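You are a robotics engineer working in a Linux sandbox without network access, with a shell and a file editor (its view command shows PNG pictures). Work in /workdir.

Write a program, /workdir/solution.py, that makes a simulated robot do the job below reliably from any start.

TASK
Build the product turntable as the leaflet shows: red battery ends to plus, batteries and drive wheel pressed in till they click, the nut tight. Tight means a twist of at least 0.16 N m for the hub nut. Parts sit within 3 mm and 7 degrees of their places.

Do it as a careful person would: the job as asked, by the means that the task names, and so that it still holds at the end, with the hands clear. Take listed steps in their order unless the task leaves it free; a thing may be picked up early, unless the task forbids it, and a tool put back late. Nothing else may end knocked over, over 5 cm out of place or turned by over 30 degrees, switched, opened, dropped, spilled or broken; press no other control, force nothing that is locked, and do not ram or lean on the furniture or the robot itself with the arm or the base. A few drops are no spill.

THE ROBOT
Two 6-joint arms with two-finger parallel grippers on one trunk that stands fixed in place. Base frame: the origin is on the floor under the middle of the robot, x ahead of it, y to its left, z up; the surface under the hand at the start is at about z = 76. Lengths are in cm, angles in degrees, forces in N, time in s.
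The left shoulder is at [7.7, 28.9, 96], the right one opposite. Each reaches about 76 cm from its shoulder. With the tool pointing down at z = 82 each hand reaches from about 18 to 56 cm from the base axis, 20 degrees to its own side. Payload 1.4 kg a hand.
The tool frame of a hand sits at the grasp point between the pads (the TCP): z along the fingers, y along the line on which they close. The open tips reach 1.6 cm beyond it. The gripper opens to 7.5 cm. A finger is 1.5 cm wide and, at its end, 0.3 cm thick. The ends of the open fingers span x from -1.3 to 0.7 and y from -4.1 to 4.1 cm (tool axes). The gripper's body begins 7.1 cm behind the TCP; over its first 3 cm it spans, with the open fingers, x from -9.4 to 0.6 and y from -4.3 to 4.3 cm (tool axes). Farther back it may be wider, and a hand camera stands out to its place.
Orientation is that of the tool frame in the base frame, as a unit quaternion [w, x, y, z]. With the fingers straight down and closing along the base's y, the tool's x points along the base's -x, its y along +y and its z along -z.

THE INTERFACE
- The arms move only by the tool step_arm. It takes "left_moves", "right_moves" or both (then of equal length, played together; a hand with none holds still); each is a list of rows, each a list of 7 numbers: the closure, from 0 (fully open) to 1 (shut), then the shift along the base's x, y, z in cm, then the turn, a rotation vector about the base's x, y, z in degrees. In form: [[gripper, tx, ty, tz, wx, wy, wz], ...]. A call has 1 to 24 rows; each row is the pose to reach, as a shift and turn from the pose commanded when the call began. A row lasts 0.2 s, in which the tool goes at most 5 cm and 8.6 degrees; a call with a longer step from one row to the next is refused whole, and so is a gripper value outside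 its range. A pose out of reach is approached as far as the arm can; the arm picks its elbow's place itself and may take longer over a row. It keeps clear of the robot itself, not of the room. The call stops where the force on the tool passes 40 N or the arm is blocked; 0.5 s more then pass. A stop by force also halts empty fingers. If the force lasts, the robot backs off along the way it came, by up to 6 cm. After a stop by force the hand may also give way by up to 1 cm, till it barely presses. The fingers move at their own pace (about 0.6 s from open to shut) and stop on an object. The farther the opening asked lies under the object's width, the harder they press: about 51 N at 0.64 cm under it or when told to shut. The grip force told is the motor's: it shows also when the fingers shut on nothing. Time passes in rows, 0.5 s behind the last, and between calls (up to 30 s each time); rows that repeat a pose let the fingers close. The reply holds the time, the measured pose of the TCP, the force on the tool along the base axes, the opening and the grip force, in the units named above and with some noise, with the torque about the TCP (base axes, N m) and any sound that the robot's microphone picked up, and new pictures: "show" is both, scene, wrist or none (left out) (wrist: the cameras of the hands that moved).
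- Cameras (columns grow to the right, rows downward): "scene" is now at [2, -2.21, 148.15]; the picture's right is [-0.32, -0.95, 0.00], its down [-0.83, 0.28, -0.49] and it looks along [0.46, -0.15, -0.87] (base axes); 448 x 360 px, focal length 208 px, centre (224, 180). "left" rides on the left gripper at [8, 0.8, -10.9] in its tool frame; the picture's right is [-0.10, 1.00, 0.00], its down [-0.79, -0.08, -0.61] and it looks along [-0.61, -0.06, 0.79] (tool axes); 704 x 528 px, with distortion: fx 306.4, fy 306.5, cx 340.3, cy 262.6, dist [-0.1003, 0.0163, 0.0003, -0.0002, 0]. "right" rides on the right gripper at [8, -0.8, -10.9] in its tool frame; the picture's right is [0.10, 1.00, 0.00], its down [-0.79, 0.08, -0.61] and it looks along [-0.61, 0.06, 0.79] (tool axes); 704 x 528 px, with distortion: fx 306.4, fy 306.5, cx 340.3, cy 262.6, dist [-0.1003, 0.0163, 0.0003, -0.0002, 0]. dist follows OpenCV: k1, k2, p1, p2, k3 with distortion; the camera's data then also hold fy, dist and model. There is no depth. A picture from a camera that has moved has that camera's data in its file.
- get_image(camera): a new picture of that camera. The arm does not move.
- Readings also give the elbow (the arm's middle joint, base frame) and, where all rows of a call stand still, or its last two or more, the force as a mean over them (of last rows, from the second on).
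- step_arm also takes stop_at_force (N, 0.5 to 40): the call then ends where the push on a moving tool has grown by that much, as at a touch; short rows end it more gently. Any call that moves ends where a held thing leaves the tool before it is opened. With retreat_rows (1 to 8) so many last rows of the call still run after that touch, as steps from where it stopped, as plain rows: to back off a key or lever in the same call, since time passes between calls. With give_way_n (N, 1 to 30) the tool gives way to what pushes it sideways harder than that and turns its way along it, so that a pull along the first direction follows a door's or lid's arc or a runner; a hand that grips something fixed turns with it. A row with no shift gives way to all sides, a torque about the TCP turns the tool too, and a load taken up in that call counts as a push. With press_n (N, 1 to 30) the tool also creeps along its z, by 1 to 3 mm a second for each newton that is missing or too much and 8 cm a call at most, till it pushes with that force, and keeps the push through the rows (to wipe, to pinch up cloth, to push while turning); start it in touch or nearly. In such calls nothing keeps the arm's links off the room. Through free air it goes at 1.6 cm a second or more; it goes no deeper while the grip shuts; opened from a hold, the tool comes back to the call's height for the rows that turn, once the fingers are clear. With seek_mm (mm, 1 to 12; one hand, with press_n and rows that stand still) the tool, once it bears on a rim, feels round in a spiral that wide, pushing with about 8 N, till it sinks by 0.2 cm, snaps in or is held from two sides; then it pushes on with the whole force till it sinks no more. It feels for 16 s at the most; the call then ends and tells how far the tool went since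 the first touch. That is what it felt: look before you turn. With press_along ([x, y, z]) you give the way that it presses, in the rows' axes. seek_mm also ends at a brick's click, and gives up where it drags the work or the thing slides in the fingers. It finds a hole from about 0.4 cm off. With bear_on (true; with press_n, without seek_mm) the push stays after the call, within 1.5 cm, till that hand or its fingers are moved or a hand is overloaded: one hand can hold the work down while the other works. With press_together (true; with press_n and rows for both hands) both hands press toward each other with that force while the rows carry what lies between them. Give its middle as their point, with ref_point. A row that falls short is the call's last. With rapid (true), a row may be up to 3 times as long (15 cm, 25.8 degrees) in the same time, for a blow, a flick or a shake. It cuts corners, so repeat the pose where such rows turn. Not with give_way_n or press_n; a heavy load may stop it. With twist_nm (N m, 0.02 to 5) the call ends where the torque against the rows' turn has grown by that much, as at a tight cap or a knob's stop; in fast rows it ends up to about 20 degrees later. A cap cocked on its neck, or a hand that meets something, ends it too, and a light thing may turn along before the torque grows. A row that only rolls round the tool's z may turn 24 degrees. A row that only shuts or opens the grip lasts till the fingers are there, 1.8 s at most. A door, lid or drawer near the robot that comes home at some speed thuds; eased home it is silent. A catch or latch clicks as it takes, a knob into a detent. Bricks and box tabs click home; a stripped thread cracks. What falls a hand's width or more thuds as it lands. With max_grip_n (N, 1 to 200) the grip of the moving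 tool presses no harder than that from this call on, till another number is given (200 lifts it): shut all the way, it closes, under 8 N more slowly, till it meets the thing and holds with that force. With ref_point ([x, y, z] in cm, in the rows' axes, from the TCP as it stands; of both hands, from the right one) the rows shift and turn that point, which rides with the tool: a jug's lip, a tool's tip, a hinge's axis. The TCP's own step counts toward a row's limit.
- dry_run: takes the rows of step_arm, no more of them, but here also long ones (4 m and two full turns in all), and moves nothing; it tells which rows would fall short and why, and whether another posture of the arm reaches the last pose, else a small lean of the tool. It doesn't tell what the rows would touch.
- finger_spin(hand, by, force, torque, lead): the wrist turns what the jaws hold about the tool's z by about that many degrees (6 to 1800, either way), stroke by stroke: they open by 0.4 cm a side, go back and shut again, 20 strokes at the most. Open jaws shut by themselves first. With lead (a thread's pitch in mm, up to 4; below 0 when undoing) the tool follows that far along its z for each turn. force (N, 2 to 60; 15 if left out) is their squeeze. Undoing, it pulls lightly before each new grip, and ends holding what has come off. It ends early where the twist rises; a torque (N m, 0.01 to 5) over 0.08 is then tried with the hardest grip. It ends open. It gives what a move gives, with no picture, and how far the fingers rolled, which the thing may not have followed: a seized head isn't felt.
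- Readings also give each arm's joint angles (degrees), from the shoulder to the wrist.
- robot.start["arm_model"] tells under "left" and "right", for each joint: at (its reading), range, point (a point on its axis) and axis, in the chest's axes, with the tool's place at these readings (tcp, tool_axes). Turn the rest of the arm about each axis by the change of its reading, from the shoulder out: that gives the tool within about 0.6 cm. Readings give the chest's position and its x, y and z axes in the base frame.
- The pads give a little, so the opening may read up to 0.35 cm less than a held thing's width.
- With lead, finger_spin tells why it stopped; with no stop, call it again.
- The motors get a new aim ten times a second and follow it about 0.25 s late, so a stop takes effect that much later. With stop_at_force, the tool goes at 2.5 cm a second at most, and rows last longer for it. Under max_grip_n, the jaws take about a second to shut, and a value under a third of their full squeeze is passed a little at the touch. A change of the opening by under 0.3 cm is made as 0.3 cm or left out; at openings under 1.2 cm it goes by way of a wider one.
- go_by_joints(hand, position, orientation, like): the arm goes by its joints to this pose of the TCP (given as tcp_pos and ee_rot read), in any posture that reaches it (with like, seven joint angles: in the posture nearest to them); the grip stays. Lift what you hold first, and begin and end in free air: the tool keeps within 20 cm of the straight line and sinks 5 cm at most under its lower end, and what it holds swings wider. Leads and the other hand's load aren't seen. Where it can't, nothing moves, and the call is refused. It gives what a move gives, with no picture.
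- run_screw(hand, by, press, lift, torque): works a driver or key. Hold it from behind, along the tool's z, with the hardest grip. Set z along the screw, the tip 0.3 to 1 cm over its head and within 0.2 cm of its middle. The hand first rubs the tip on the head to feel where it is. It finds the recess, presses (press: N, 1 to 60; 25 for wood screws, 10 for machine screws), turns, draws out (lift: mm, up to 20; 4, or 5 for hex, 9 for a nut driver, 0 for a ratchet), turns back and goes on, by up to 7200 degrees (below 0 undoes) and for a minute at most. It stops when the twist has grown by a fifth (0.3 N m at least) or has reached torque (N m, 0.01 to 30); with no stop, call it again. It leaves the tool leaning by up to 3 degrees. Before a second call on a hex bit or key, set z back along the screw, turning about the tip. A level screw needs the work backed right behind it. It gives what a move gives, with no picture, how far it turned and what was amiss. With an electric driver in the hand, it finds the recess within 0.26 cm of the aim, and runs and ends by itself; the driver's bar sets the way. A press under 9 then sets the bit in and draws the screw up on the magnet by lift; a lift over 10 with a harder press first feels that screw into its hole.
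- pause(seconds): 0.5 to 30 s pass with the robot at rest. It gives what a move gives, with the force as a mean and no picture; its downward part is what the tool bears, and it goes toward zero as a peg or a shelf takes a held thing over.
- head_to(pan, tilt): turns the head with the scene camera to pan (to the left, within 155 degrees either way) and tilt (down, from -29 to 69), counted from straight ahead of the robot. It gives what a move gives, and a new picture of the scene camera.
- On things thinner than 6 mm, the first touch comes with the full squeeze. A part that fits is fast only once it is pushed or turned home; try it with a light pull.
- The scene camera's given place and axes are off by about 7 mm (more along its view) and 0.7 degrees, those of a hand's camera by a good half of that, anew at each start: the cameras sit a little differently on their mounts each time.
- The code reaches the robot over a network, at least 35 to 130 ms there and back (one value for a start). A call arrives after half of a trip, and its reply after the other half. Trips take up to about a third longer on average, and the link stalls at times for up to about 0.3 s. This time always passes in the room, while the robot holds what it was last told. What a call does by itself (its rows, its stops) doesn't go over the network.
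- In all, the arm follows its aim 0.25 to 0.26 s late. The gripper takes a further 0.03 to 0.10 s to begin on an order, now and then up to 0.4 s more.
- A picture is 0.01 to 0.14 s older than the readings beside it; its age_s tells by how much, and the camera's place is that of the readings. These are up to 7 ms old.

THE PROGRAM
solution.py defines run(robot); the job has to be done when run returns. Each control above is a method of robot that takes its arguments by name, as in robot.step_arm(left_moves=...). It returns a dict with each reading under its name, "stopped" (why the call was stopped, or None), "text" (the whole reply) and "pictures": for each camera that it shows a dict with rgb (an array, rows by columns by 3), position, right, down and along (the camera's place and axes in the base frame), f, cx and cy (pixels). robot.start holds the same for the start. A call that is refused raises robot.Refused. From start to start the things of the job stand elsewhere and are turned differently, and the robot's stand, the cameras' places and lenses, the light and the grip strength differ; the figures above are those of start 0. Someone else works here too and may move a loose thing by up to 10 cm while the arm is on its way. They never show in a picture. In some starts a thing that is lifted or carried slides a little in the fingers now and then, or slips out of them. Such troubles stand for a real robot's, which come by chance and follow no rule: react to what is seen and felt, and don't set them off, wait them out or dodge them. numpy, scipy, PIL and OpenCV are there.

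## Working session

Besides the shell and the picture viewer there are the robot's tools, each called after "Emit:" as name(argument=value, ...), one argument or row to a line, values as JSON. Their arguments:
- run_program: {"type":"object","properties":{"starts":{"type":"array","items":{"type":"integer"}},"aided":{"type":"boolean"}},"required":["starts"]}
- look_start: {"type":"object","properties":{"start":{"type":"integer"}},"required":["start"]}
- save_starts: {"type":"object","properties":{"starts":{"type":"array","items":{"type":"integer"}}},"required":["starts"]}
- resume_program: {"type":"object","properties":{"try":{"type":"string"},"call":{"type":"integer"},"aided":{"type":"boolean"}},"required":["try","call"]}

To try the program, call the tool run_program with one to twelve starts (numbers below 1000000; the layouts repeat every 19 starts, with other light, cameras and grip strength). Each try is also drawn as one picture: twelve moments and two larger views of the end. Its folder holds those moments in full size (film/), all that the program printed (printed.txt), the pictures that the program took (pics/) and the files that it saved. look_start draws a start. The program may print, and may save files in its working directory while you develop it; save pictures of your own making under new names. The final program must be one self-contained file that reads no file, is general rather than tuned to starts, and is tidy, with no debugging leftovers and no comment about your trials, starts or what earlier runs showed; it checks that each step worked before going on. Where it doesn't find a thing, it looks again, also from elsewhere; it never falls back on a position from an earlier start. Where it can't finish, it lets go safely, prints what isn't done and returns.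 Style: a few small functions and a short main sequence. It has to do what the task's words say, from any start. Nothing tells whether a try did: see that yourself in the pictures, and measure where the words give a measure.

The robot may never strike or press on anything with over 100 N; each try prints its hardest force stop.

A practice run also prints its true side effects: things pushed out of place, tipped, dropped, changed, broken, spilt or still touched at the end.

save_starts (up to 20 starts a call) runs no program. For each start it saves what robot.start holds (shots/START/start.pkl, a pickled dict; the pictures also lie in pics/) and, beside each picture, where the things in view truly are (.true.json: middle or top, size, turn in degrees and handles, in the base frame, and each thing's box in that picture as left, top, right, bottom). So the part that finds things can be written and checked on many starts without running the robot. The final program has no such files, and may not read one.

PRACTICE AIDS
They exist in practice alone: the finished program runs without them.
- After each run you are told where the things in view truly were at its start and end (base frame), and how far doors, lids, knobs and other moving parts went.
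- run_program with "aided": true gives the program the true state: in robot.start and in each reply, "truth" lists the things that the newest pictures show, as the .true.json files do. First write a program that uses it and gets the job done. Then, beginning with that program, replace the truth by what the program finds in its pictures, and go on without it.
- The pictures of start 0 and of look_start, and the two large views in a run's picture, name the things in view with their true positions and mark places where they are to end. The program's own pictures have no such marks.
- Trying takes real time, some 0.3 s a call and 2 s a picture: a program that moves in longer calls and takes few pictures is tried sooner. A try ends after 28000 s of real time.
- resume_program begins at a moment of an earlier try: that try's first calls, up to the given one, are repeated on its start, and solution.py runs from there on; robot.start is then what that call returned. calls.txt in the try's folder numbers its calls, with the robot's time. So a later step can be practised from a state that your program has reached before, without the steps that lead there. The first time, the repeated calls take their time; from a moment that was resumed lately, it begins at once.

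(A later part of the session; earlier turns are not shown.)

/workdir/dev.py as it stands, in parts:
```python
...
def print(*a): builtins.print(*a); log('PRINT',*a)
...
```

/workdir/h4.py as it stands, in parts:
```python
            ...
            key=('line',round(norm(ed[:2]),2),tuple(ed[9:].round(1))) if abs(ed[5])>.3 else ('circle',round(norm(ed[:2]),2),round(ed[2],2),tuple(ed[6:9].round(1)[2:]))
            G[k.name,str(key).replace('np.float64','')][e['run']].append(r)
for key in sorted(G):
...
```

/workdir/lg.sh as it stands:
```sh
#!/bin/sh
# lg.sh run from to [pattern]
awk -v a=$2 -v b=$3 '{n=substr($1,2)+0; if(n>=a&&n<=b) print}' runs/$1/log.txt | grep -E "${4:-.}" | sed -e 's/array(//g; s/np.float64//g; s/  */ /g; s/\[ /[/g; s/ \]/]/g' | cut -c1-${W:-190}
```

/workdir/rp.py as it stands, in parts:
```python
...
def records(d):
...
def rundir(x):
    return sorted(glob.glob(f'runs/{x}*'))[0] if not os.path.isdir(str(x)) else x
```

```bash
cd /workdir && W=200 ./lg.sh 037_start113 0 1100 'PRINT|plan|STATE|>>|width|peck|fused' | head -120
```

```text
[27] STATE 0 call 27 cpu 68 wall 271
[31] fused [34.02 10.85 77.42] [-0.35 0.94 0.03] 0.88 [([33.1, 11.8, 77.5], 112.0, 0)]
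[31] plan battery to 0 right grip 57 take 0.5 end 5.5 total 6.0 direct 6.0 [43.57 -11.96 78.63] [-0.03 -1. 0.]
[42] width 1.27 1.4
[58] peck 0 battery aim [-0.01 -0.01] at [-0.01 0.01 0.44] chance 0.92 err [-0.03 0. 0.06] ray [0.54 -0.08 -0.84] [([-1.2, 2.7, 2.4]), 9)]
[59] >> step_arm None heard: snap
[63] STATE 1 call 63 cpu 73 wall 340
[68] fused [55.19 -16.02 77.83] [-0.65 -0.76 -0.01] 0.85 [([54.9, -14.2, 77.5], -129.0, 0)]
[68] plan battery to 0 right grip 15 take 0.1 end 3.0 total 3.2 direct 3.2 [37.95 -11.79 78.7] [-0.03 -1. 0.01]
[78] width 1.27 1.4
[91] >> step_arm None heard: snap
[92] peck 0 battery aim [0.01 0.02] at [0.09 0.01 0.19] chance 0.97 err [-0. -0.01 0.11] ray [-0.67 0.07 -0.74] [([-1.2, 2.7, 1.9]), 8), ([-1.2, -2.7, 2.]), 13)]
[95] STATE 2 call 95 cpu 77 wall 384
[102] fused [27.53 12.22 78.3] [-0.42 0.06 0.91] 0.44 [([26.6, 13.0, 78.0], 123.0, 26)]
[102] plan motor to 0 right grip 4 take 0.2 end 1.6 total 1.8 direct 1.8 [40.68 -18.88 78.32] [0.01 -0.02 1.]
[111] width 2.38 2.5
[126] peck 0 motor aim [0.01 0.] at [-0.12 -0.05 0.31] chance 0.69 err [0.02 0.01 -0.02] ray [0.35 0.06 -0.94] [([5.8, -0.1, 2.5]), 4)]
[136] peck 1 motor aim [0.01 0.45] at [0.07 0.19 1.12] chance 0.00 err [0.1 0.03 -0.24] ray [0.35 0.06 -0.93] [([6. , 0.2, 3.3]), 5)]
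[148] peck 2 motor aim [-0.07 0.05] at [-0.12 -0.02 0.32] chance 0.99 err [0.11 0.03 -0.26] ray [0.35 0.06 -0.94] [([5.8, -0. , 2.5]), 5)]
[152] STATE 3 call 152 cpu 86 wall 461
[157] fused [39.95 11.11 77.24] [-0. 0. 1.] 0.97 [([39.0, 12.1, 77.3], 1.0, 0)]
[157] plan drive wheel to 0 right grip 2 take 0.4 end 0.5 total 0.9 direct 0.9 [40.54 -19.07 80.4] [0.01 0.01 1.]
[161] PRINT Trying again: the drive wheel isn't where it was.
[174] fused False False 0 []
[184] fused [32.07 10.21 77.14] [-0.01 0.01 1.] 0.98 [([31.2, 11.1, 77.3], -17.0, 0)]
[184] plan drive wheel to 0 right grip 4 take 0.2 end 0.0 total 0.2 direct 0.2 [40.79 -19.13 80.44] [-0. -0. 1.]
[196] width 2.57 2.7
[212] peck 0 drive wheel aim [-0. -0.] at [-0.03 -0.1 0.15] chance 0.95 err [0.01 0.03 -0.01] ray [0.37 0.37 -0.85] [([5.9, -0. , 3.8]), 1)]
[215] >> step_arm None heard: snap
[219] STATE 4 call 219 cpu 91 wall 546
[224] fused [36.8 -4.14 77.87] [0.99 0.12 0.04] 0.87 [([36.2, -3.1, 77.8], -171.0, 157)]
[224] plan roller to 0 right grip 1 take 0.0 end 2.2 total 2.2 direct 2.2 [45.99 -16.17 79.96] [-0.87 0.5 0.]
[233] width 1.69 1.8
[247] peck 0 roller aim [0.01 -0.] at [-0.07 0.11 -0.09] chance 0.98 err [0.08 -0.04 0.1] ray [-0.7 0.29 -0.66] [([2.8, 5.4, 3.4]), 178, 62)]
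[251] STATE 5 call 251 cpu 95 wall 578
[256] fused [40.31 7.46 77.64] [-0. 0. 1.] 0.99 [([39.5, 8.6, 77.7], -178.0, 90)]
[256] plan roller to 70 right grip 7 take 2.7 end 2.1 total 14.6 direct inf [48.42 -36.67 78.01] [-0. -0.94 0.34]
[270] width 1.85 2.0
[288] fused [48.91 -37.27 77.66] [0. 1. 0.02] 0.93 [([49.4, -35.6, 77.8], 91.0, 157)]
[288] plan roller to 0 right grip 1 take 0.0 end 2.4 total 2.4 direct 2.4 [41.17 -6.99 80.31] [0.04 1. 0.01]
[296] width 1.7 1.8
[310] peck 0 roller aim [-0.01 -0.] at [0. 0.24 -0.08] chance 0.98 err [0.01 -0.1 0.1] ray [-0.08 0.75 -0.65] [([2.8, 5.3, 3.4]), 180, 62), ([-6. , 0. , 3.6]), 177, 179)]
[314] STATE 6 call 314 cpu 110 wall 672
[319] fused [60.67 0.04 77.09] [0.06 1. -0.02] 0.97 [([59.3, 2.2, 77.0], 91.0, 90)]
[319] plan roller to 0 left grip 1 take 2.9 end 2.8 total 5.7 direct 5.7 [35.57 -15.62 80.25] [0.9 0.44 0.]
[329] width 1.68 1.8
[343] peck 0 roller aim [0. -0.] at [0.12 0. -0.1] chance 0.98 err [-0.1 -0.03 0.1] ray [0.71 0.33 -0.62] [([2.8, -5.4, 3.4]), 109, 118), ([2.8, 5.3, 3.4]), 180, 62), ([-6. , 0. , 3.4]), 180, 0)]
[347] STATE 7 call 347 cpu 114 wall 711
[353] fused [34. -36.33 78.2] [0. 0.01 1.] 0.83 [([34.6, -35.1, 78.2], 35.0, 0)]
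[353] plan platter to 0 right grip 4 take 0.0 end 0.0 total 0.0 direct 0.0 [40.92 -13.1 81.75] [0. 0. 1.]
[362] width 4.32 4.4
[385] peck 0 platter aim [-0.01 0.] at [-0.02 0.06 -0.16] chance 0.99 err [0.02 -0.05 0.08] ray [-0.19 0.48 -0.86] [([0. , 0. , 4.9]), 0)]
[389] STATE 8 call 389 cpu 119 wall 766
[396] fused False False 0 []
[435] fused [58.33 13.15 77.37] [0.1 0.63 0.77] 0.79 [([56.6, 14.9, 77.1], 106.0, 40)]
[435] plan hub nut to 0 left grip 10 take 0.3 end 1.6 total 1.9 direct 1.9 [40.78 -13.23 84.88] [-0. -0.01 1.]
[444] width 2.79 2.95
[458] peck 0 hub nut aim [-0.01 0.] at [-0.06 0.01 0.22] chance 0.77 err [0.01 -0. -0.04] ray [-0.03 0.06 -1.] [([0., 0., 8.]), 0)]
[477] peck 1 hub nut aim [-0.15 -0.42] at [0.13 -0.29 0.86] chance 0.00 err [0.02 0. -0.17] ray [-0.03 0.06 -1.] [([0.2, -0.2, 8.7]), 1)]
[492] peck 2 hub nut aim [-0.07 -0.04] at [-0.05 0. 0.22] chance 0.99 err [0.03 -0. -0.18] ray [-0.03 0.06 -1.] [([0., 0., 8.]), 0)]
[496] STATE nut call 496 cpu 159 wall 952
[693] STATE 9 call 693 cpu 164 wall 1273
[698] fused [52.56 -29.11 79.21] [-0.01 -0. 1.] 0.84 [([52.8, -27.3, 78.9], -53.0, 0)]
[698] plan plinth to 0 right grip 8 take 0.0 end 0.0 total 0.0 direct 0.0 [40.54 -12.91 83.85] [0. 0. 1.]
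[705] width 5.28 5.4
[708] >> step_arm stopped in row 15 (right hand): the held thing left the tool; the commanded pose is now the measured one stopped in row 15 (right hand): the held thing left the tool; the commanded p
[708] PRINT Trying again: the right arm was stopped: stopped in row 15 (right hand): the held thing left the tool; the commanded pose is now the measured one.
[721] fused False False 0 []
[731] fused [51.11 -22.26 79.15] [-0. -0. 1.] 0.8 [([51.2, -20.6, 78.9], -172.0, 180)]
[731] plan plinth to 0 right grip 8 take -0.4 end 0.2 total -0.2 direct -0.2 [40.73 -12.79 83.83] [-0. -0.01 1.]
[738] width 5.17 5.4
[752] peck 0 plinth aim [-0. -0.] at [-0.11 -0.08 3.18] chance 0.00 err [0. 0. 0.] ray [-0.5 0.18 -0.85] [([0.02, -0.1 , 10.2]), 180)]
[760] peck 1 plinth aim [0.03 0.02] at [-0.05 -0.02 3.17] chance 0.00 err [0. 0. 0.] ray [-0.5 0.18 -0.85] [([0.1 , 0.02, 10.2]), 180)]
[769] peck 2 plinth aim [0.05 0.03] at [0.1 -0.13 3.17] chance 0.00 err [-0. 0. -0.] ray [-0.5 0.18 -0.85] [([0.21, -0.07, 10.2]), 180)]
[776] peck 3 plinth aim [0.01 0.07] at [0.01 -0. 3.17] chance 0.00 err [-0.02 0.01 -0.02] ray [-0.5 0.18 -0.85] [([0.1 , 0.02, 10.2]), 180)]
[784] peck 4 plinth aim [0.01 0.05] at [-0.04 -0.08 3.17] chance 0.00 err [-0.02 0.01 -0.02] ray [-0.5 0.18 -0.85] [([0.1 , 0.02, 10.2]), 180)]
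[792] peck 5 plinth aim [0.04 0.07] at [-0.04 -0.04 3.18] chance 0.00 err [-0.02 0.01 -0.02] ray [-0.5 0.18 -0.85] [([0.1 , 0.02, 10.2]), 179)]
[801] peck 6 plinth aim [0.03 0.08] at [-0.04 0.09 3.17] chance 0.00 err [-0.02 0.01 -0.02] ray [-0.5 0.18 -0.85] [([0.08, 0.11, 10.2]), 180)]
[808] peck 7 plinth aim [0.02 0.07] at [0.03 -0.05 3.18] chance 0.00 err [-0.1 0.03 -0.1] ray [-0.5 0.18 -0.85] [([0.1 , 0.02, 10.2]), 180)]
[816] peck 8 plinth aim [0.03 0.08] at [-0.04 0.1 3.17] chance 0.00 err [-0.1 0.03 -0.1] ray [-0.5 0.18 -0.85] [([0.08, 0.11, 10.2]), 180)]
[824] peck 9 plinth aim [0.04 0.08] at [0.04 -0.02 3.17] chance 0.00 err [-0.1 0.03 -0.1] ray [-0.5 0.18 -0.85] [([0.2 , 0.03, 10.2]), 180)]
[835] peck 0 plinth aim [0.01 0.] at [-0.09 -0.03 3.17] chance 0.00 err [-0.01 0. -0.01] ray [-0.5 0.18 -0.85] [([0. , 0. , 10.2]), 180)]
[843] peck 1 plinth aim [0.02 0.02] at [-0.1 -0.15 3.18] chance 0.00 err [-0.09 0.01 -0.09] ray [-0.5 0.18 -0.85] [([0.02, -0.1 , 10.2]), 179)]
[854] peck 2 plinth aim [0.06 0.06] at [0.03 0.16 3.17] chance 0.00 err [-0.1 0.01 -0.1] ray [-0.5 0.18 -0.85] [([0.07, 0.21, 10.2]), 180)]
[862] peck 3 plinth aim [0.05 -0.] at [0.05 -0.01 3.17] chance 0.00 err [-0.12 0.02 -0.11] ray [-0.5 0.18 -0.85] [([0.2 , 0.03, 10.2]), 180)]
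[871] peck 4 plinth aim [0.05 0.01] at [0.03 -0.1 3.17] chance 0.00 err [-0.13 0.02 -0.13] ray [-0.5 0.18 -0.85] [([0.21, -0.07, 10.2]), 180)]
[880] peck 5 plinth aim [0.05 0.03] at [-0.07 -0.08 3.17] chance 0.00 err [-0.42 0.06 -0.57] ray [-0.5 0.18 -0.85] [([0.02, -0.1 , 10.2]), 180)]
[895] peck 6 plinth aim [0.85 -0.07] at [0.79 -0.09 3.18] chance 0.00 err [-0.01 -0. -0.12] ray [-0.5 0.18 -0.85] [([0.89, 0.14, 10.2]), 180)]
[903] peck 7 plinth aim [-0.08 0.06] at [-0.08 -0.07 3.18] chance 0.00 err [-0.07 0.01 -0.18] ray [-0.5 0.18 -0.85] [([0. , 0. , 10.2]), 179)]
[911] peck 8 plinth aim [-0.09 0.07] at [-0.15 -0.06 3.17] chance 0.00 err [-0.1 0.04 -0.2] ray [-0.5 0.18 -0.85] [([0. , 0. , 10.2]), 179)]
[919] peck 9 plinth aim [-0.1 0.08] at [-0.14 0.02 3.16] chance 0.00 err [-0.36 0.02 -0.43] ray [-0.5 0.18 -0.85] [([0. , 0. , 10.2]), 180)]
[920] PRINT Trying again: the plinth doesn't go into its place.
[937] fused [50.91 -22.02 79.2] [-0.01 0.01 1.] 0.74 [([51.0, -20.3, 78.9], -170.0, 180)]
[937] plan plinth to 0 right grip 7 take 0.3 end -0.4 total -0.1 direct -0.1 [40.72 -12.75 83.83] [-0. -0.01 1.]
[948] width 5.36 5.4
[962] peck 0 plinth aim [-0.01 0.01] at [-0.04 -0.14 3.18] chance 0.00 err [-0. -0. -0.01] ray [-0.58 -0.29 -0.76] [([0.11, -0.08, 10.2]), 180)]
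[972] peck 1 plinth aim [0.02 0.05] at [-0.13 -0.11 3.19] chance 0.00 err [-0.02 -0.01 -0.04] ray [-0.58 -0.29 -0.76] [([0.02, -0.1 , 10.2]), 179)]
[981] peck 2 plinth aim [0.04 0.08] at [0.03 -0.11 3.18] chance 0.00 err [-0.03 -0.02 -0.04] ray [-0.58 -0.29 -0.76] [([0.21, -0.07, 10.2]), 180)]
[991] peck 3 plinth aim [0.05 0.1] at [0.02 -0.13 3.17] chance 0.00 err [-0.03 -0.02 -0.04] ray [-0.58 -0.29 -0.76] [([0.21, -0.07, 10.2]), 180)]
[1001] peck 4 plinth aim [0.06 0.13] at [-0.04 -0.04 3.17] chance 0.00 err [-0.05 -0.04 -0.08] ray [-0.58 -0.29 -0.76] [([0.1 , 0.02, 10.2]), 180)]
[1008] peck 5 plinth aim [0.06 0.14] at [0.04 0.06 3.17] chance 0.00 err [-0.06 -0.04 -0.08] ray [-0.58 -0.29 -0.76] [([0.18, 0.13, 10.2]), 180)]
[1015] peck 6 plinth aim [0.03 0.13] at [-0.01 0.05 3.17] chance 0.00 err [-0.27 -0.14 -0.33] ray [-0.58 -0.29 -0.76] [([0.08, 0.11, 10.2]), 180)]
[1024] peck 7 plinth aim [0.72 0.49] at [0.58 0.43 3.17] chance 0.00 err [0.04 0.03 -0.04] ray [-0.58 -0.29 -0.76] [([0.61, 0.6 , 10.2]), 180)]
[1036] peck 8 plinth aim [-0.13 0.02] at [-0.15 -0.04 3.17] chance 0.00 err [0. 0.02 -0.1] ray [-0.58 -0.29 -0.76] [([0. , 0. , 10.2]), 180)]
[1044] peck 9 plinth aim [-0.13 0.01] at [-0.16 -0.16 3.17] chance 0.00 err [-0.01 0.01 -0.11] ray [-0.58 -0.29 -0.76] [([0.02, -0.1 , 10.2]), 180)]
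[1057] peck 0 plinth aim [-0.02 -0.01] at [-0.12 -0.12 3.16] chance 0.00 err [-0.01 -0.01 -0.01] ray [-0.58 -0.3 -0.75] [([0. , 0. , 10.2]), 180)]
[1066] peck 1 plinth aim [0.03 0.03] at [-0.05 -0.04 3.17] chance 0.00 err [-0.01 -0.01 -0.01] ray [-0.58 -0.3 -0.75] [([0.1 , 0.02, 10.2]), 180)]
[1075] peck 2 plinth aim [0.04 0.04] at [-0.09 0.04 3.16] chance 0.00 err [-0.03 -0.02 -0.03] ray [-0.58 -0.3 -0.75] [([0.08, 0.11, 10.2]), 180)]
[1086] peck 3 plinth aim [0.05 0.03] at [-0.09 -0.06 3.17] chance 0.00 err [-0.04 -0.03 -0.04] ray [-0.58 -0.3 -0.75] [([0.1 , 0.02, 10.2]), 180)]
[1094] peck 4 plinth aim [0.07 0.05] at [-0.07 -0.1 3.16] chance 0.00 err [-0.04 -0.03 -0.05] ray [-0.58 -0.3 -0.75] [([0.1 , 0.02, 10.2]), 180)]
```

```bash
cd /workdir && grep -h PRINT runs/03[4-7]_start*/log.txt | sed 's/^\[[0-9]*\] //' | sort | uniq -c | sort -rn; grep -l "hub nut doesn't sit" runs/03[2-7]_start*/log.txt
```

```text
     23 PRINT The turntable is built.
     10 PRINT Trying again: the plinth doesn't go into its place.
     10 PRINT Trying again: the battery isn't held as it should be.
      9 PRINT Trying again: the roller doesn't go into its place.
      5 PRINT Trying again: the battery is held askew.
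      4 PRINT Trying again: the right arm's aim is out of reach.
      4 PRINT Trying again: the hub nut isn't between the fingers.
      3 PRINT Trying again: the plinth is held askew.
      3 PRINT Trying again: the motor isn't where it was.
      3 PRINT Trying again: no arm can take the hub nut to its place.
      2 PRINT Trying again: the roller is held askew.
      2 PRINT Trying again: the right arm doesn't get to its aim.
      2 PRINT Trying again: the motor is held askew.
      2 PRINT Trying again: the motor doesn't go into its place.
      2 PRINT Trying again: the drive wheel isn't where it was.
      2 PRINT Trying again: the base isn't where it was.
      1 PRINT Trying again: the roller isn't held as it should be.
      1 PRINT Trying again: the right arm was stopped: stopped in row 6 (right hand): the held thing left the tool; the commanded pose is now the measured one.
      1 PRINT Trying again: the right arm was stopped: stopped in row 15 (right hand): the held thing left the tool; the commanded pose is now the measured one.
      1 PRINT Trying again: the right arm was stopped: stopped in row 10 (right hand): the held thing left the tool; the commanded pose is now the measured one.
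      1 PRINT Trying again: the right arm was stopped: stopped in row 1 (right hand): the force on the tool passed its limit at 40 N (the readings are from after the stop); the commanded pose is now the measured one.
      1 PRINT Trying again: the motor has shifted in the fingers.
      1 PRINT Trying again: the left arm was stopped: stopped in row 5 (left hand): the held thing left the tool; the commanded pose is now the measured one.
      1 PRINT Trying again: the left arm was stopped: stopped in row 3 (left hand): the held thing left the tool; the commanded pose is now the measured one.
      1 PRINT Trying again: the left arm doesn't get to its aim.
      1 PRINT Trying again: the hub nut isn't where it was.
      1 PRINT Trying again: the hub nut doesn't sit right.
      1 PRINT Trying again: the fingers don't get round the hub nut.
      1 PRINT Trying again: the battery doesn't come to rest over its place.
      1 PRINT Stopped: the roller could not be fitted. Not done: roller, roller, roller, platter, hub nut, plinth.
      1 PRINT Stopped: the plinth could not be fitted. Not done: plinth.
      1 PRINT Stopped: the hub nut could not be tightened. Not done: hub nut, plinth.
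      1 PRINT Stopped: the battery could not be fitted. Not done: battery, battery, motor, drive wheel, roller, roller, roller, platter, hub nut, plinth.
      1 PRINT Stopped: the base wasn't found. Not done: battery, battery, motor, drive wheel, roller, roller, roller, platter, hub nut, plinth.
runs/037_start105/log.txt
```

```bash
cd /workdir && for f in $(grep -l "held thing left" runs/03[0-7]_start*/log.txt); do echo == $f; grep -B14 -A12 "PRINT.*held thing left" $f | grep -E "plan|width|PRINT|fused|found" | sed -e 's/array(//g; s/np.float64//g; s/  */ /g' | cut -c1-200; done; cat src/d_models.py
```

```text
== runs/032_start40/log.txt
== runs/032_start48/log.txt
[306] PRINT Trying again: the left arm was stopped: stopped in row 1 (left hand): the held thing left the tool; the commanded pose is now the measured one.
[320] fused False False 0 [([55.5, -8.4, 77.3], 179.0, 180)]
[326] found drive wheel 2.57 [56.54 -8.74 77.53] [-0. -0.07 1. ]
[330] fused [57.44 -8.3 77.86] [-0.09 -0.06 0.99] 0.94 [([55.5, -8.4, 77.3], 179.0, 180)]
[330] plan drive wheel to 0 right grip 6 take 0.9 end 0.8 total 1.7 direct 1.7 [53.69 -3.19 80.5 ] [ 0. -0. 1.]
== runs/033_start44/log.txt
[264] fused False False 0 [([49.2, -7.1, 79.2], 160.0, 0)]
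[270] found motor 0 False False
[299] found motor 0.55 [ 56.79 -12.37 78.79] [-0.47 -0.88 0. ]
[313] found motor 2.63 [48.45 -5.99 79.34] [0.04 0.01 1. ]
[318] fused [48.71 -6. 78.96] [ 0.03 -0.01 1. ] 0.54 [([49.2, -7.1, 79.2], 160.0, 0)]
[318] plan motor to 0 right grip 4 take 3.2 end 1.3 total 4.5 direct 4.5 [45.88 -6.98 78.88] [-0. 0. 1.]
[329] width 2.36 2.5
[332] PRINT Trying again: the right arm was stopped: stopped in row 6 (right hand): the held thing left the tool; the commanded pose is now the measured one.
[343] fused [45.61 -5.84 85.12] [-0.01 0.06 1. ] 0.26 []
[349] found motor 0 False False
[378] found motor 0.6 [43.59 11.83 78.56] [ 0.89 0.44 -0.09]
[392] found motor 3.41 [45.4 -2.95 78.93] [ 0.25 0.97 -0.02]
[397] fused [45.45 -2.96 79. ] [ 0.27 0.96 -0. ] 0.73 [([46.0, -3.4, 78.8], -16.0, 90)]
[397] plan motor to 19 left grip 14 take 10.9 end 1.8 total 21.9 direct inf [ 38.12 -12.41 78.21] [0.34 0. 0.94]
== runs/034_start59/log.txt
[28] found hub nut 2.43 [26.58 8.5 77.22] [-0.52 -0.06 0.85]
[32] fused [51.14 12.46 78.42] [-0.93 0.31 0.19] 0.86 [([51.6, 12.0, 78.3], 162.0, 11)]
[32] plan battery to 0 right grip 14 take 5.0 end 3.8 total 8.8 direct 8.8 [42.81 -3.06 78.68] [-0.01 -1. 0. ]
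[41] width 1.24 1.4
[42] PRINT Trying again: the right arm was stopped: stopped in row 10 (right hand): the held thing left the tool; the commanded pose is now the measured one.
[53] fused [49.31 13.64 78.6 ] [-0.99 0.1 -0. ] 0.86 [([49.8, 13.3, 78.3], 174.0, 45)]
[53] plan battery to 6 left grip 15 take 0.6 end 1.6 total 12.0 direct 13.9 [ 32.09 -15.84 77.5 ] [-0.87 0.5 0. ]
[61] width 1.27 1.4
== runs/034_start66/log.txt
[173] fused [33.55 8.43 77.56] [0.99 0.12 0.01] 0.81 [([34.2, 8.3, 77.5], 6.0, 158)]
[173] plan battery to 6 left grip 84 take 5.8 end 1.1 total 16.1 direct inf [49.6 3.39 77.5 ] [-0.87 0.5 0. ]
[182] width 4.77 5.1
[183] PRINT Trying again: the left arm was stopped: stopped in row 3 (left hand): the held thing left the tool; the commanded pose is now the measured one.
[194] fused [34.49 8.55 77.65] [ 1. -0. 0.02] 0.78 [([35.1, 8.4, 77.5], 0.0, 158)]
[194] plan battery to 6 left grip 84 take 6.7 end 1.1 total 18.4 direct inf [49.6 3.39 77.5 ] [-0.87 0.5 0. ]
[203] width 4.88 5.1
== runs/036_start80/log.txt
[95] fused [68.49 11.43 77.31] [-0.97 0.14 0.19] 0.77 [([67.8, 10.8, 77.3], 167.0, 16)]
[95] plan battery to 6 left grip 5 take 5.1 end 4.2 total 19.3 direct inf [ 42.75 -10.87 77.5 ] [-0.87 0.5 0. ]
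[110] width 1.26 1.4
[113] PRINT Trying again: the left arm was stopped: stopped in row 5 (left hand): the held thing left the tool; the commanded pose is now the measured one.
[124] fused False False 0 []
[130] found battery 2.81 [61.6 2.11 77.45] [-0.83 0.55 0.01]
[134] fused [61.38 2.01 77.83] [-0.85 0.53 0.01] 0.69 [([61.3, 1.7, 77.5], 148.0, 148)]
[134] plan battery to 5 left grip 7 take 5.4 end 2.9 total 19.0 direct inf [42.75 -9.67 77.5 ] [-0.5 0.87 0. ]
== runs/037_start113/log.txt
[698] fused [ 52.56 -29.11 79.21] [-0.01 -0. 1. ] 0.84 [([52.8, -27.3, 78.9], -53.0, 0)]
[698] plan plinth to 0 right grip 8 take 0.0 end 0.0 total 0.0 direct 0.0 [ 40.54 -12.91 83.85] [0. 0. 1.]
[705] width 5.28 5.4
[708] PRINT Trying again: the right arm was stopped: stopped in row 15 (right hand): the held thing left the tool; the commanded pose is now the measured one.
[721] fused False False 0 []
[727] found plinth 2.61 [ 51.37 -22.05 78.79] [0.02 0.01 1. ]
[731] fused [ 51.11 -22.26 79.15] [-0. -0. 1.] 0.8 [([51.2, -20.6, 78.9], -172.0, 180)]
[731] plan plinth to 0 right grip 8 take -0.4 end 0.2 total -0.2 direct -0.2 [ 40.73 -12.79 83.83] [-0. -0.01 1. ]
[1747] fused [ 49.67 -21.42 79.18] [-0.01 -0.01 1. ] 0.79 [([49.7, -19.8, 78.9], -178.0, 180)]
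[1747] plan plinth to 0 right grip 8 take 0.4 end -0.4 total 0.0 direct 0.0 [ 40.74 -12.74 83.82] [-0. -0.01 1. ]
[1755] width 5.19 5.4
[1758] PRINT Trying again: the right arm was stopped: stopped in row 6 (right hand): the held thing left the tool; the commanded pose is now the measured one.
[1771] fused False False 0 []
[1777] found plinth 3.18 [ 54.17 -16.61 78.78] [0.03 0. 1. ]
[1781] fused [ 53.87 -16.67 79.3 ] [-0.01 -0.01 1. ] 0.83 [([53.7, -14.9, 78.9], -178.0, 180)]
[1781] plan plinth to 0 right grip 7 take 0.0 end -0.2 total -0.2 direct -0.2 [ 40.77 -12.8 83.84] [-0. -0.01 1. ]


# ---------------------------------------------------------------- the parts

# For each kind of face: how its edges stand out (None: they don't), and the tint that it passes by a threshold.
FACES = {"white": (WHITE, -YELLOW, -0.17), "steel": (ANY, -YELLOW, -0.19),
         "red": (RED, RED, 0.36), "yellow": (YELLOW, YELLOW, 0.46), "gold": (GOLD, YELLOW, 0.42), "teal": (TEAL, -RED, 0.06),
         "brass": (-RED, -RED, -0.55), "dot": (-YELLOW, ANY, -1), "hole": (DARK, ANY, -1), "bore": (ANY, ANY, -1),
         "plain": (ANY, ANY, -1), "unseen": (None, ANY, -1)}


class Shape:
    """A solid of revolution about z. Its profile runs from the bottom to the top as (radius, height, the face that follows)."""

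    def __init__(self, key_face, *profile):
        self.key_face = key_face
        self.profile = np.array([p[:2] for p in profile], float)
        self.faces = [p[2] for p in profile[:-1]]
        self.shiny = "steel" in self.faces
        self.ways = unit(np.diff(self.profile, axis=0))
        self.radius, self.bottom, self.top = self.profile[:, 0].max(), self.profile[0, 1], self.profile[-1, 1]
        self.solids = [drum(a[0] - 0.03, a[1], b[1]) for a, b in zip(self.profile, self.profile[1:]) if a[0] == b[0]]
        self.points = np.vstack([ring(r, z, 0.9) for r, z in self.profile if r > 0])

    def among(self, solids):
        """The same shape, partly hidden by these solids."""
        shape = copy(self)
        shape.solids = self.solids + solids
        return shape

    def resting_height(self, axis):
        """How far the shape's lowest point lies under its middle when its z points this way."""
        return (self.profile @ [norm(axis[:2]), -axis[2]]).max()

    def edges(self, eye):
        found = [e for i in range(len(self.faces)) for e in self._outline(i, eye)]
        found = np.vstack(found + [e for i in range(1, len(self.faces)) for e in self._circle(i, eye)])
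        return found[~occluded(found[:, :3], eye, self.solids)]

    def _normals(self, i, points):
        return unit(points * [1, 1, 0]) * self.ways[i, 1] - Z * self.ways[i, 0]

    def _facing(self, i, points, eye):
        return dot(self._normals(i, points), unit(eye - points))

    def _circle(self, i, eye):
        points = ring(*self.profile[i], 0.2)
        out = unit(points * [1, 1, 0])
        back, on = (out * r + Z * z for r, z in (-self.ways[i - 1], self.ways[i]))
        before, after = self._facing(i - 1, points, eye), self._facing(i, points, eye)
        below, above = (FACES[face][0] for face in self.faces[i - 1:i + 1])
        cases = [((before > 0) & (after <= 0), back, below), ((after > 0) & (before <= 0), on, above)]
        if self.faces[i - 1] != self.faces[i] and below is not None and above is not None:
            cases.append(((before > 0.15) & (after > 0.15), on, (above - below) / max(1, norm(above - below))))
        return [edge(points, np.cross(Z, out), way, colour)[seen] for seen, way, colour in cases if colour is not None]

    def _outline(self, i, eye):
        (r0, z0), (r1, z1), (dr, dz), colour = self.profile[i], self.profile[i + 1], self.ways[i], FACES[self.faces[i]][0]
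        cosine = (r0 + dr * (eye[2] - z0) / max(dz, 1e-6)) / max(norm(eye[:2]), 1e-6)
        if colour is None or z1 - z0 < 0.25 or abs(cosine) > 0.98:
            return []
        sides = [heading(np.degrees(np.arctan2(eye[1], eye[0]) + s * np.arccos(cosine))) for s in (1, -1)]
        return [line_edge(out * r0 + Z * z0, out * r1 + Z * z1, Z * dr - out * dz, colour, 0.16) for out in sides]

    def likeness(self, view, T, key_samples=0):
        """From 0 to 1: how well the picture's colours suit the shape at T, and how much of it and of its key face shows.
        Steel is grey only where it mirrors what is above it."""
        eye, passed, shown = apply(inv(T), view.T[:3, 3]), {}, []
        for i, face in enumerate(self.faces):
            a, b = self.profile[i:i + 2]
            if norm(b - a) > 0.3:
                points = np.vstack([ring(*(a + (b - a) * share), 0.3) for share in (0.3, 0.7)])
                facing = self._facing(i, points, eye)
                grey = (2 * facing[:, None] * self._normals(i, points) - unit(eye - points)) @ T[2, :3] > 0.15
                uv = view.project(apply(T, points[(facing > 0.25) & (grey | (face != "steel")) & ~occluded(points, eye, self.solids)]))
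                shown += list(view.shows(uv))
                colours, (_, tint, least) = view.sample(uv[view.shows(uv)]), FACES[face]
                faded = least * np.clip((colours.mean(1) / 70) ** 2, 0.4, 1)
                passed.setdefault(face, []).extend(np.log(colours + 15) @ tint > np.minimum(least, faded))
        shares = [np.mean(p) / 0.75 for p in passed.values() if len(p) > 5]
        return min(shares + [1, (len(passed[self.key_face]) + 1) / (key_samples + 1)]) * min(1, np.sum(shown) / (0.75 * len(shown) + 1))


BATTERY = Shape("red", (0, -2.5, "plain"), (0.5, -2.5, "white"), (0.7, -2.48, "white"), (0.7, 1.0, "red"), (0.7, 2.38, "red"),
                (0.5, 2.4, "unseen"), (0, 2.4))
MOTOR = Shape("gold", (0, -1.05, "steel"), (1.25, -1.05, "steel"), (1.25, 0.2, "gold"), (1.25, 0.93, "steel"), (1.22, 1.05, "steel"),
              (0.19, 1.05, "plain"), (0.19, 2.1, "plain"), (0, 2.25))
WHEEL = Shape("red", (0, -0.55, "brass"), (0.65, -0.55, "red"), (1.08, -0.55, "red"), (1.35, -0.28, "red"), (1.35, 0.28, "red"),
              (1.08, 0.55, "red"), (0.65, 0.55, "brass"), (0, 0.55))
ROLLER = Shape("yellow", (0, -0.9, "dot"), (0.3, -0.9, "yellow"), (0.88, -0.9, "yellow"), (1, -0.78, "yellow"), (1, 0.78, "yellow"),
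               (0.88, 0.9, "yellow"), (0.3, 0.9, "dot"), (0, 0.9))
PLATTER = Shape("white", (0, -1.45, "unseen"), (4.6, -1.45, "unseen"), (4.6, -0.43, "unseen"), (8.5, -0.43, "white"), (8.5, -0.03, "white"),
                (2.2, -0.03, "plain"), (2.2, 1.45, "plain"), (1.2, 1.45, "unseen"), (0.8, 1.45, "white"), (0.63, 1.45, "hole"), (0, 1.45))
NUT = Shape("steel", (0, -0.75, "bore"), (0.45, -0.75, "steel"), (0.9, -0.75, "plain"), (0.9, -0.25, "steel"), (1.46, -0.25, "plain"),
            (1.46, 0.6, "steel"), (1.32, 0.75, "steel"), (0.43, 0.75, "bore"), (0, 0.75))
PLINTH = Shape("teal", (0, -2.15, "teal"), (2.7, -2.15, "teal"), (2.7, 2.08, "teal"), (2.63, 2.15, "teal"), (0, 2.15))

BAYS = [pose([-1.2, y, 0]) for y in (2.71, -2.71)]
POCKETS = [pose(heading(turn) * 6.01, rot(Z * turn)) for turn in (61.9, 180, -61.9)]
MOTOR_RING = X * 5.98


class Product:
    """The turntable's base with the parts fitted to it so far. Its x points the way of the batteries' plus ends."""

    def __init__(self):
        self.pose, self.fitted = None, []
        self.solids = [drum(0.6, 0, 6.3), drum(0.42, 0, 7.7), drum(1.6, 0, 1.65, pose(MOTOR_RING))]
        edges = [circle_edge(Z * 2, 8.5, DARK, 0.36), circle_edge(Z * 2, 8.11, DARK, 0.36), circle_edge(Z * 7.9, 0.3, ANY),
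                 circle_edge(MOTOR_RING + Z * 1.69, 1.27, DARK), circle_edge(MOTOR_RING + Z * 1.69, 1.6, LIGHT)]
        self.outer_rim = len(edges[0])
        blocks = [(T, 2.59, 2.92, -0.61, 0.61, 2.41) for T in BAYS]
        blocks += [(T, 1.49, 2.11, *y, 1.96) for T in BAYS for y in ((0.75, 1.06), (-1.06, -0.75))]
        blocks += [block for T in POCKETS for block in ((T, -1.32, 1.32, 1.11, 1.37, 3.52), (T, 1.05, 1.32, -1.11, 1.11, 2.93))]
        for T, *sizes, top in blocks:
            for side in (T, T @ turned(Z * 180)):
                self.solids.append(box(*sizes, 0, top, side))
                edges.append(placed(side, rectangle_edge(*sizes, top, LIGHT)))
        for T in BAYS:
            edges += [placed(T, rectangle_edge(-2.3, 0.72, -0.56, 0.56, 1.25, WHITE)), placed(T, rectangle_edge(0.72, 2.3, -0.51, 0.51, 1.25, RED))]
        self.solids += [box(-1.32, 1.32, -1.37, 1.37, 0, 2.5, T) for T in POCKETS]
        self.bare_edges = np.vstack(edges)
        self.bare_points = np.vstack([self.bare_edges[::2, :3]] + [ring(0.6, z, 1) for z in np.arange(2, 8.5, 0.98)])

    def edges(self, eye):
        found, solids = self.bare_edges, self.solids + [s for shape, T in self.fitted for s in solids_at(T, shape.solids)]
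        near_rim = (np.arange(len(found)) < self.outer_rim) & (((eye - found[:, :3]) * found[:, 6:9]).sum(1) < 0)
        found = np.vstack([found[~near_rim]] + [placed(T, shape.edges(apply(inv(T), eye))) for shape, T in self.fitted if shape is PLATTER])
        return found[~occluded(found[:, :3], eye, solids)]

    def covered(self):
        return any(shape is PLATTER for shape, _ in self.fitted)

    def points(self):
        return apply(self.pose, np.vstack([self.bare_points] + [apply(T, shape.points) for shape, T in self.fitted]))
```

```bash
cd /workdir && cat pv.py; cat c1.py; ls runs/037_start113/pics | awk -F_ '$1>=695 && $1<=760' | tr '\n' ' '; W=200 ./lg.sh 037_start113 693 756
```

```text
"""pv.py RUN call call ... : tile of the pictures taken at (or next after) these calls"""
from dv import *
d=rundir(sys.argv[1]); rec=records(d); ims=[]
for c in map(int,sys.argv[2:]):
    i=next(i for i in range(c,len(rec)) if rec[i][2].get('pictures'))
    im=cv2.imread(next(iter(rec[i][2]['pictures'].values()))['file']); im=cv2.resize(im,(704,528)); cv2.putText(im,str(i),(8,24),0,.8,(0,255,255),2); ims.append(im)
tile(ims,min(len(ims),int(os.environ.get('C',2))))
"""c1.py RUN colour call...: crops round the strongest blob of red"""
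from dv import *
S=source(); d=rundir(sys.argv[1]); rec=records(d); ims=[]
name=sys.argv[2]; b=S.load_state(None,d+'/state_0.pkl')
for c in map(int,sys.argv[3:]):
    i=next(i for i in range(c,len(rec)) if rec[i][2].get('pictures')); o=rec[i][2]
    side=next(iter(o['pictures'])); im=cv2.imread(o['pictures'][side]['file'])
    j=max(j for j in range(i+1) if 'left_tcp_pos' in rec[j][2]); arm=b.arms[side=='right']; arm.note(rec[j][2])
    v=view_of(S,o,side); v.T=arm.pose@arm.mount
    off=b.product.pose[:3,3]-np.array([t for t in rec[0][2]['truth'] if t['name']=='turntable base'][0]['centre'])+[0,0,3.9]
    for t in o['truth']:
        if t['name']==name:
            cx,cy=v.project(np.array(t['centre'])+off); sc=float(os.environ.get('SC',3)); h=int(165/sc)
            M=np.array([[sc,0,-(cx-h)*sc],[0,sc,-(cy-h)*sc]],float)
            ims.append(cv2.warpAffine(im,M,(330,)*2,flags=cv2.INTER_CUBIC)); cv2.putText(ims[-1],'%d t%s'%(i,t['tilt']),(5,20),0,.6,(0,255,255),2)
tile(ims,min(4,len(ims)))
696_right.json 696_right.png 723_right.json 723_right.png 747_right.json 747_right.png 750_right.json 750_right.png 752_right.json 752_right.png 754_right.json 754_right.png 756_right.json 756_right.png [693] base 0.83 [0.1 -0.16 0.05 0.41 -1.14 -0.11]
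[693] confirm 0.74 [-0.04 0.01 0.04] [1.49 -0.8 -0.] [([0. , 0. , 7.3]), 0)]
[693] STATE 9 call 693 cpu 164 wall 1273
[696] inspect plinth [([52.64, -29.42, 78.76]), [0.01, 0. , 1.]), 0.96), ([52.63, -29.41, 78.78]), [0. , 0.01, 1.]), 0.94)]
[698] inspect plinth [([52.84, -28.79, 78.91]), [-0.01, -0. , 1.]), 1.0), ([52.83, -28.8 , 78.92]), [-0.01, -0.01, 1.]), 1.0)]
[698] fused [52.56 -29.11 79.21] [-0.01 -0. 1.] 0.84 [([52.8, -27.3, 78.9], -53.0, 0)]
[698] plan plinth to 0 right grip 8 take 0.0 end 0.0 total 0.0 direct 0.0 [40.54 -12.91 83.85] [0. 0. 1.]
[700] see_part 0.95 [0.08 -0.15 -0.29] 0.4
[701] settled 1 [0.07 0.09 0.17]
[702] see_part 0.97 [-0.05 0.11 -0.09] 0.2
[703] settled 1 [0.07 0.02 -0.07]
[704] settled 0 [0.06 0.08 -0.02]
[704] at part [-0.09 0.05 0.02 0.01 0.26 0.06] [2.4 -0.3 0.3]
[705] width 5.28 5.4
[707] hold 0.32 [0.22 -0.02 -0.01 -0.01 -0.23 0.] [-0.14 -0.02 1.85]
[708] >> step_arm stopped in row 15 (right hand): the held thing left the tool; the commanded pose is now the measured one stopped in row 15 (right hand): the held thing left the tool; the commanded p
[708] PRINT Trying again: the right arm was stopped: stopped in row 15 (right hand): the held thing left the tool; the commanded pose is now the measured one.
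[715] base 0.82 [-0.19 0.25 -0.02 0.48 0.55 0.01]
[717] inspect plinth []
[719] inspect plinth []
[721] inspect plinth []
[721] fused False False 0 []
[727] found plinth 2.61 [51.37 -22.05 78.79] [0.02 0.01 1.]
[729] inspect plinth [([51.29, -22.55, 78.78]), [0.01, 0. , 1.]), 0.9), ([51.27, -22.54, 78.8]), [0. , 0.01, 1.]), 0.9)]
[731] inspect plinth [([51.31, -21.94, 78.73]), [0.01, 0. , 1.]), 0.96), ([51.27, -21.98, 78.81]), [-0. , -0.01, 1.]), 0.98)]
[731] fused [51.11 -22.26 79.15] [-0. -0. 1.] 0.8 [([51.2, -20.6, 78.9], -172.0, 180)]
[731] plan plinth to 0 right grip 8 take -0.4 end 0.2 total -0.2 direct -0.2 [40.73 -12.79 83.83] [-0. -0.01 1.]
[733] see_part 0.96 [0.12 0.18 -0.18] 0.1
[734] settled 1 [-0.18 -0.05 0.06]
[735] see_part 0.98 [-0.03 -0.09 -0.06] 0.1
[736] settled 1 [0.03 0.05 0.05]
[737] settled 0 [-0.1 -0.03 0.21]
[737] at part [0.08 0.06 -0.21 -0.1 0.07 -0.06] [0.2 0.4 1.8]
[738] width 5.17 5.4
[740] hold 1.0 [-0.01 0.01 0.31 -0.26 -0.54 -0.] [-0.07 0.01 1.75]
[742] hold 0.98 [0.01 -0. 0. 0.03 0.12 -0.] [-0.08 0. 1.75]
[742] base 0.85 [-0.02 -0.13 0.05 -0.51 0.36 0.1]
[745] hold 0.97 [0. -0. -0. -0.02 0.05 0.] [-0.08 0. 1.75]
[745] base 0.86 [0.14 0.07 -0.03 0.14 -0.08 -0.1]
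[745] miss [-0.15 -0.06 -0.11] [0.26 -0.3 0.25] [([0. , 0. , 10.7]), 179)]
[747] settled 2 [-0.08 0.11 -0.14]
[748] sink 3.3 [-0.08 0.08 3.34] [3.3 2.2 0.2]
[749] sink 2.8 [-0.08 0.11 3.1] [-0.5 0.4 3.4]
[750] sink 2.3 [-0.09 0.13 3.07] [3.8 1.9 7.9]
[751] sink 1.8 [-0.05 0.06 3.02] [3.5 4.1 10.9]
[752] hold 0.97 [0. -0. -0. 0.05 0.05 0.] [-0.08 0. 1.75]
[752] base 0.86 [0.01 0.02 -0.16 -0.02 -0.04 0.]
[752] peck 0 plinth aim [-0. -0.] at [-0.11 -0.08 3.18] chance 0.00 err [0. 0. 0.] ray [-0.5 0.18 -0.85] [([0.02, -0.1 , 10.2]), 180)]
[755] hold 0.97 [0. 0. -0. -0.04 -0.11 -0.] [-0.08 0. 1.75]
[755] base 0.86 [-0.03 -0.02 0.14 0.02 0.11 -0.]
[755] miss [-0.12 -0.04 -0.03] [0.05 -0.01 0.1] [([0. , 0. , 10.7]), 180)]
[756] settled 1 [-0.05 0.1 -0.02]
```

```bash
cd /workdir && ls runs/037_start113/pics | head -30 | tr '\n' ' '; ls runs/037_start113/pics | wc -l; python3 - <<'E'
from dv import *
d=rundir('037_start113'); rec=records(d)
for i in range(694,745):
    k,a,o=rec[i]
    if o.get('pictures'):
        p=next(iter(o['pictures'].values())); print(i,p['file'],os.path.exists(p['file']))
for i in range(704,709):
    k,a,o=rec[i]; print(i,k,{x:(len(y) if 'moves' in x else y) for x,y in a.items()},o.get('right_tcp_pos'),o.get('right_width'),o.get('right_grip_force'),o.get('time_s'))
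print(rec[708][2]['text'])
E
```

```text
000_left.json 000_left.png 000_right.json 000_right.png 000_scene.json 000_scene.png 002_scene.json 002_scene.png 004_right.json 004_right.png 007_right.json 007_right.png 009_right.json 009_right.png 012_right.json 012_right.png 014_right.json 014_right.png 017_right.json 017_right.png 022_left.json 022_left.png 024_left.json 024_left.png 027_left.json 027_left.png 029_left.json 029_left.png 031_left.json 031_left.png 1470
696 runs/037_start113/pics/750_right.png True
698 runs/037_start113/pics/752_right.png True
700 runs/037_start113/pics/754_right.png True
702 runs/037_start113/pics/756_right.png True
707 runs/037_start113/pics/761_right.png True
715 runs/037_start113/pics/770_right.png True
717 runs/037_start113/pics/772_right.png True
719 runs/037_start113/pics/774_right.png True
721 runs/037_start113/pics/776_right.png True
723 runs/037_start113/pics/778_right.png True
725 runs/037_start113/pics/780_right.png True
727 runs/037_start113/pics/782_right.png True
729 runs/037_start113/pics/784_right.png True
731 runs/037_start113/pics/786_right.png True
733 runs/037_start113/pics/788_right.png True
735 runs/037_start113/pics/790_right.png True
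740 runs/037_start113/pics/795_right.png True
742 runs/037_start113/pics/797_right.png True
704 step_arm {'right_moves': 7} [52.91, -27.19, 80.41] 6.58 0.2 1183.3
705 step_arm {'right_moves': 2, 'max_grip_n': 15} [52.69, -27.22, 79.84] 5.28 10.4 1185.2
706 step_arm {'right_moves': 9} [52.68, -27.29, 83.5] 5.26 10.1 1187.7
707 get_image {'camera': 'right'} None None None None
708 step_arm {'right_moves': 20} [44.63, -15.22, 91.87] 2.38 0.0 1193.1
time_s: 1193.1
left_tcp_pos: [24.24, 44.86, 97.92]
left_ee_rot: [-0.024, -0.007, 1.0, -0.017]
left_ft_force: [0.5, -0.7, -0.8]
left_moment: [0.02, -0.03, 0.01]
left_width: 3.58
left_grip_force: 0.1
left_joint angles: [-33.4, 2.9, 0.0, 102.4, 78.1, 90.0, -32.5]
left_elbow: [8.82, 31.78, 122.39]
right_tcp_pos: [44.63, -15.22, 91.87]
right_ee_rot: [0.017, 0.34, 0.94, 0.005]
right_ft_force: [-4.4, -1.6, -1.2]
right_moment: [0.04, 0.0, -0.1]
right_width: 2.38
right_grip_force: 0.0
right_joint angles: [16.2, 36.4, 0.0, 70.1, 71.5, 90.7, 55.9]
right_elbow: [23.0, -25.11, 117.21]
right joints allow a turn about the tool's z of: [60.0, -180.0]
chest position: [0.01, 0.0, 95.99]
chest axes: [[1.0, 0.0, 0.0], [0.0, 1.0, 0.0], [0.0, 0.0, 1.0]]
head pan, tilt: [0.1, 55.0]
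stopped in row 15 (right hand): the held thing left the tool; the commanded pose is now the measured one
```

```bash
cd /workdir && C=3 python3 pv.py 037_start113 696 702 707 729 735 740
```

```text
(no output)
```

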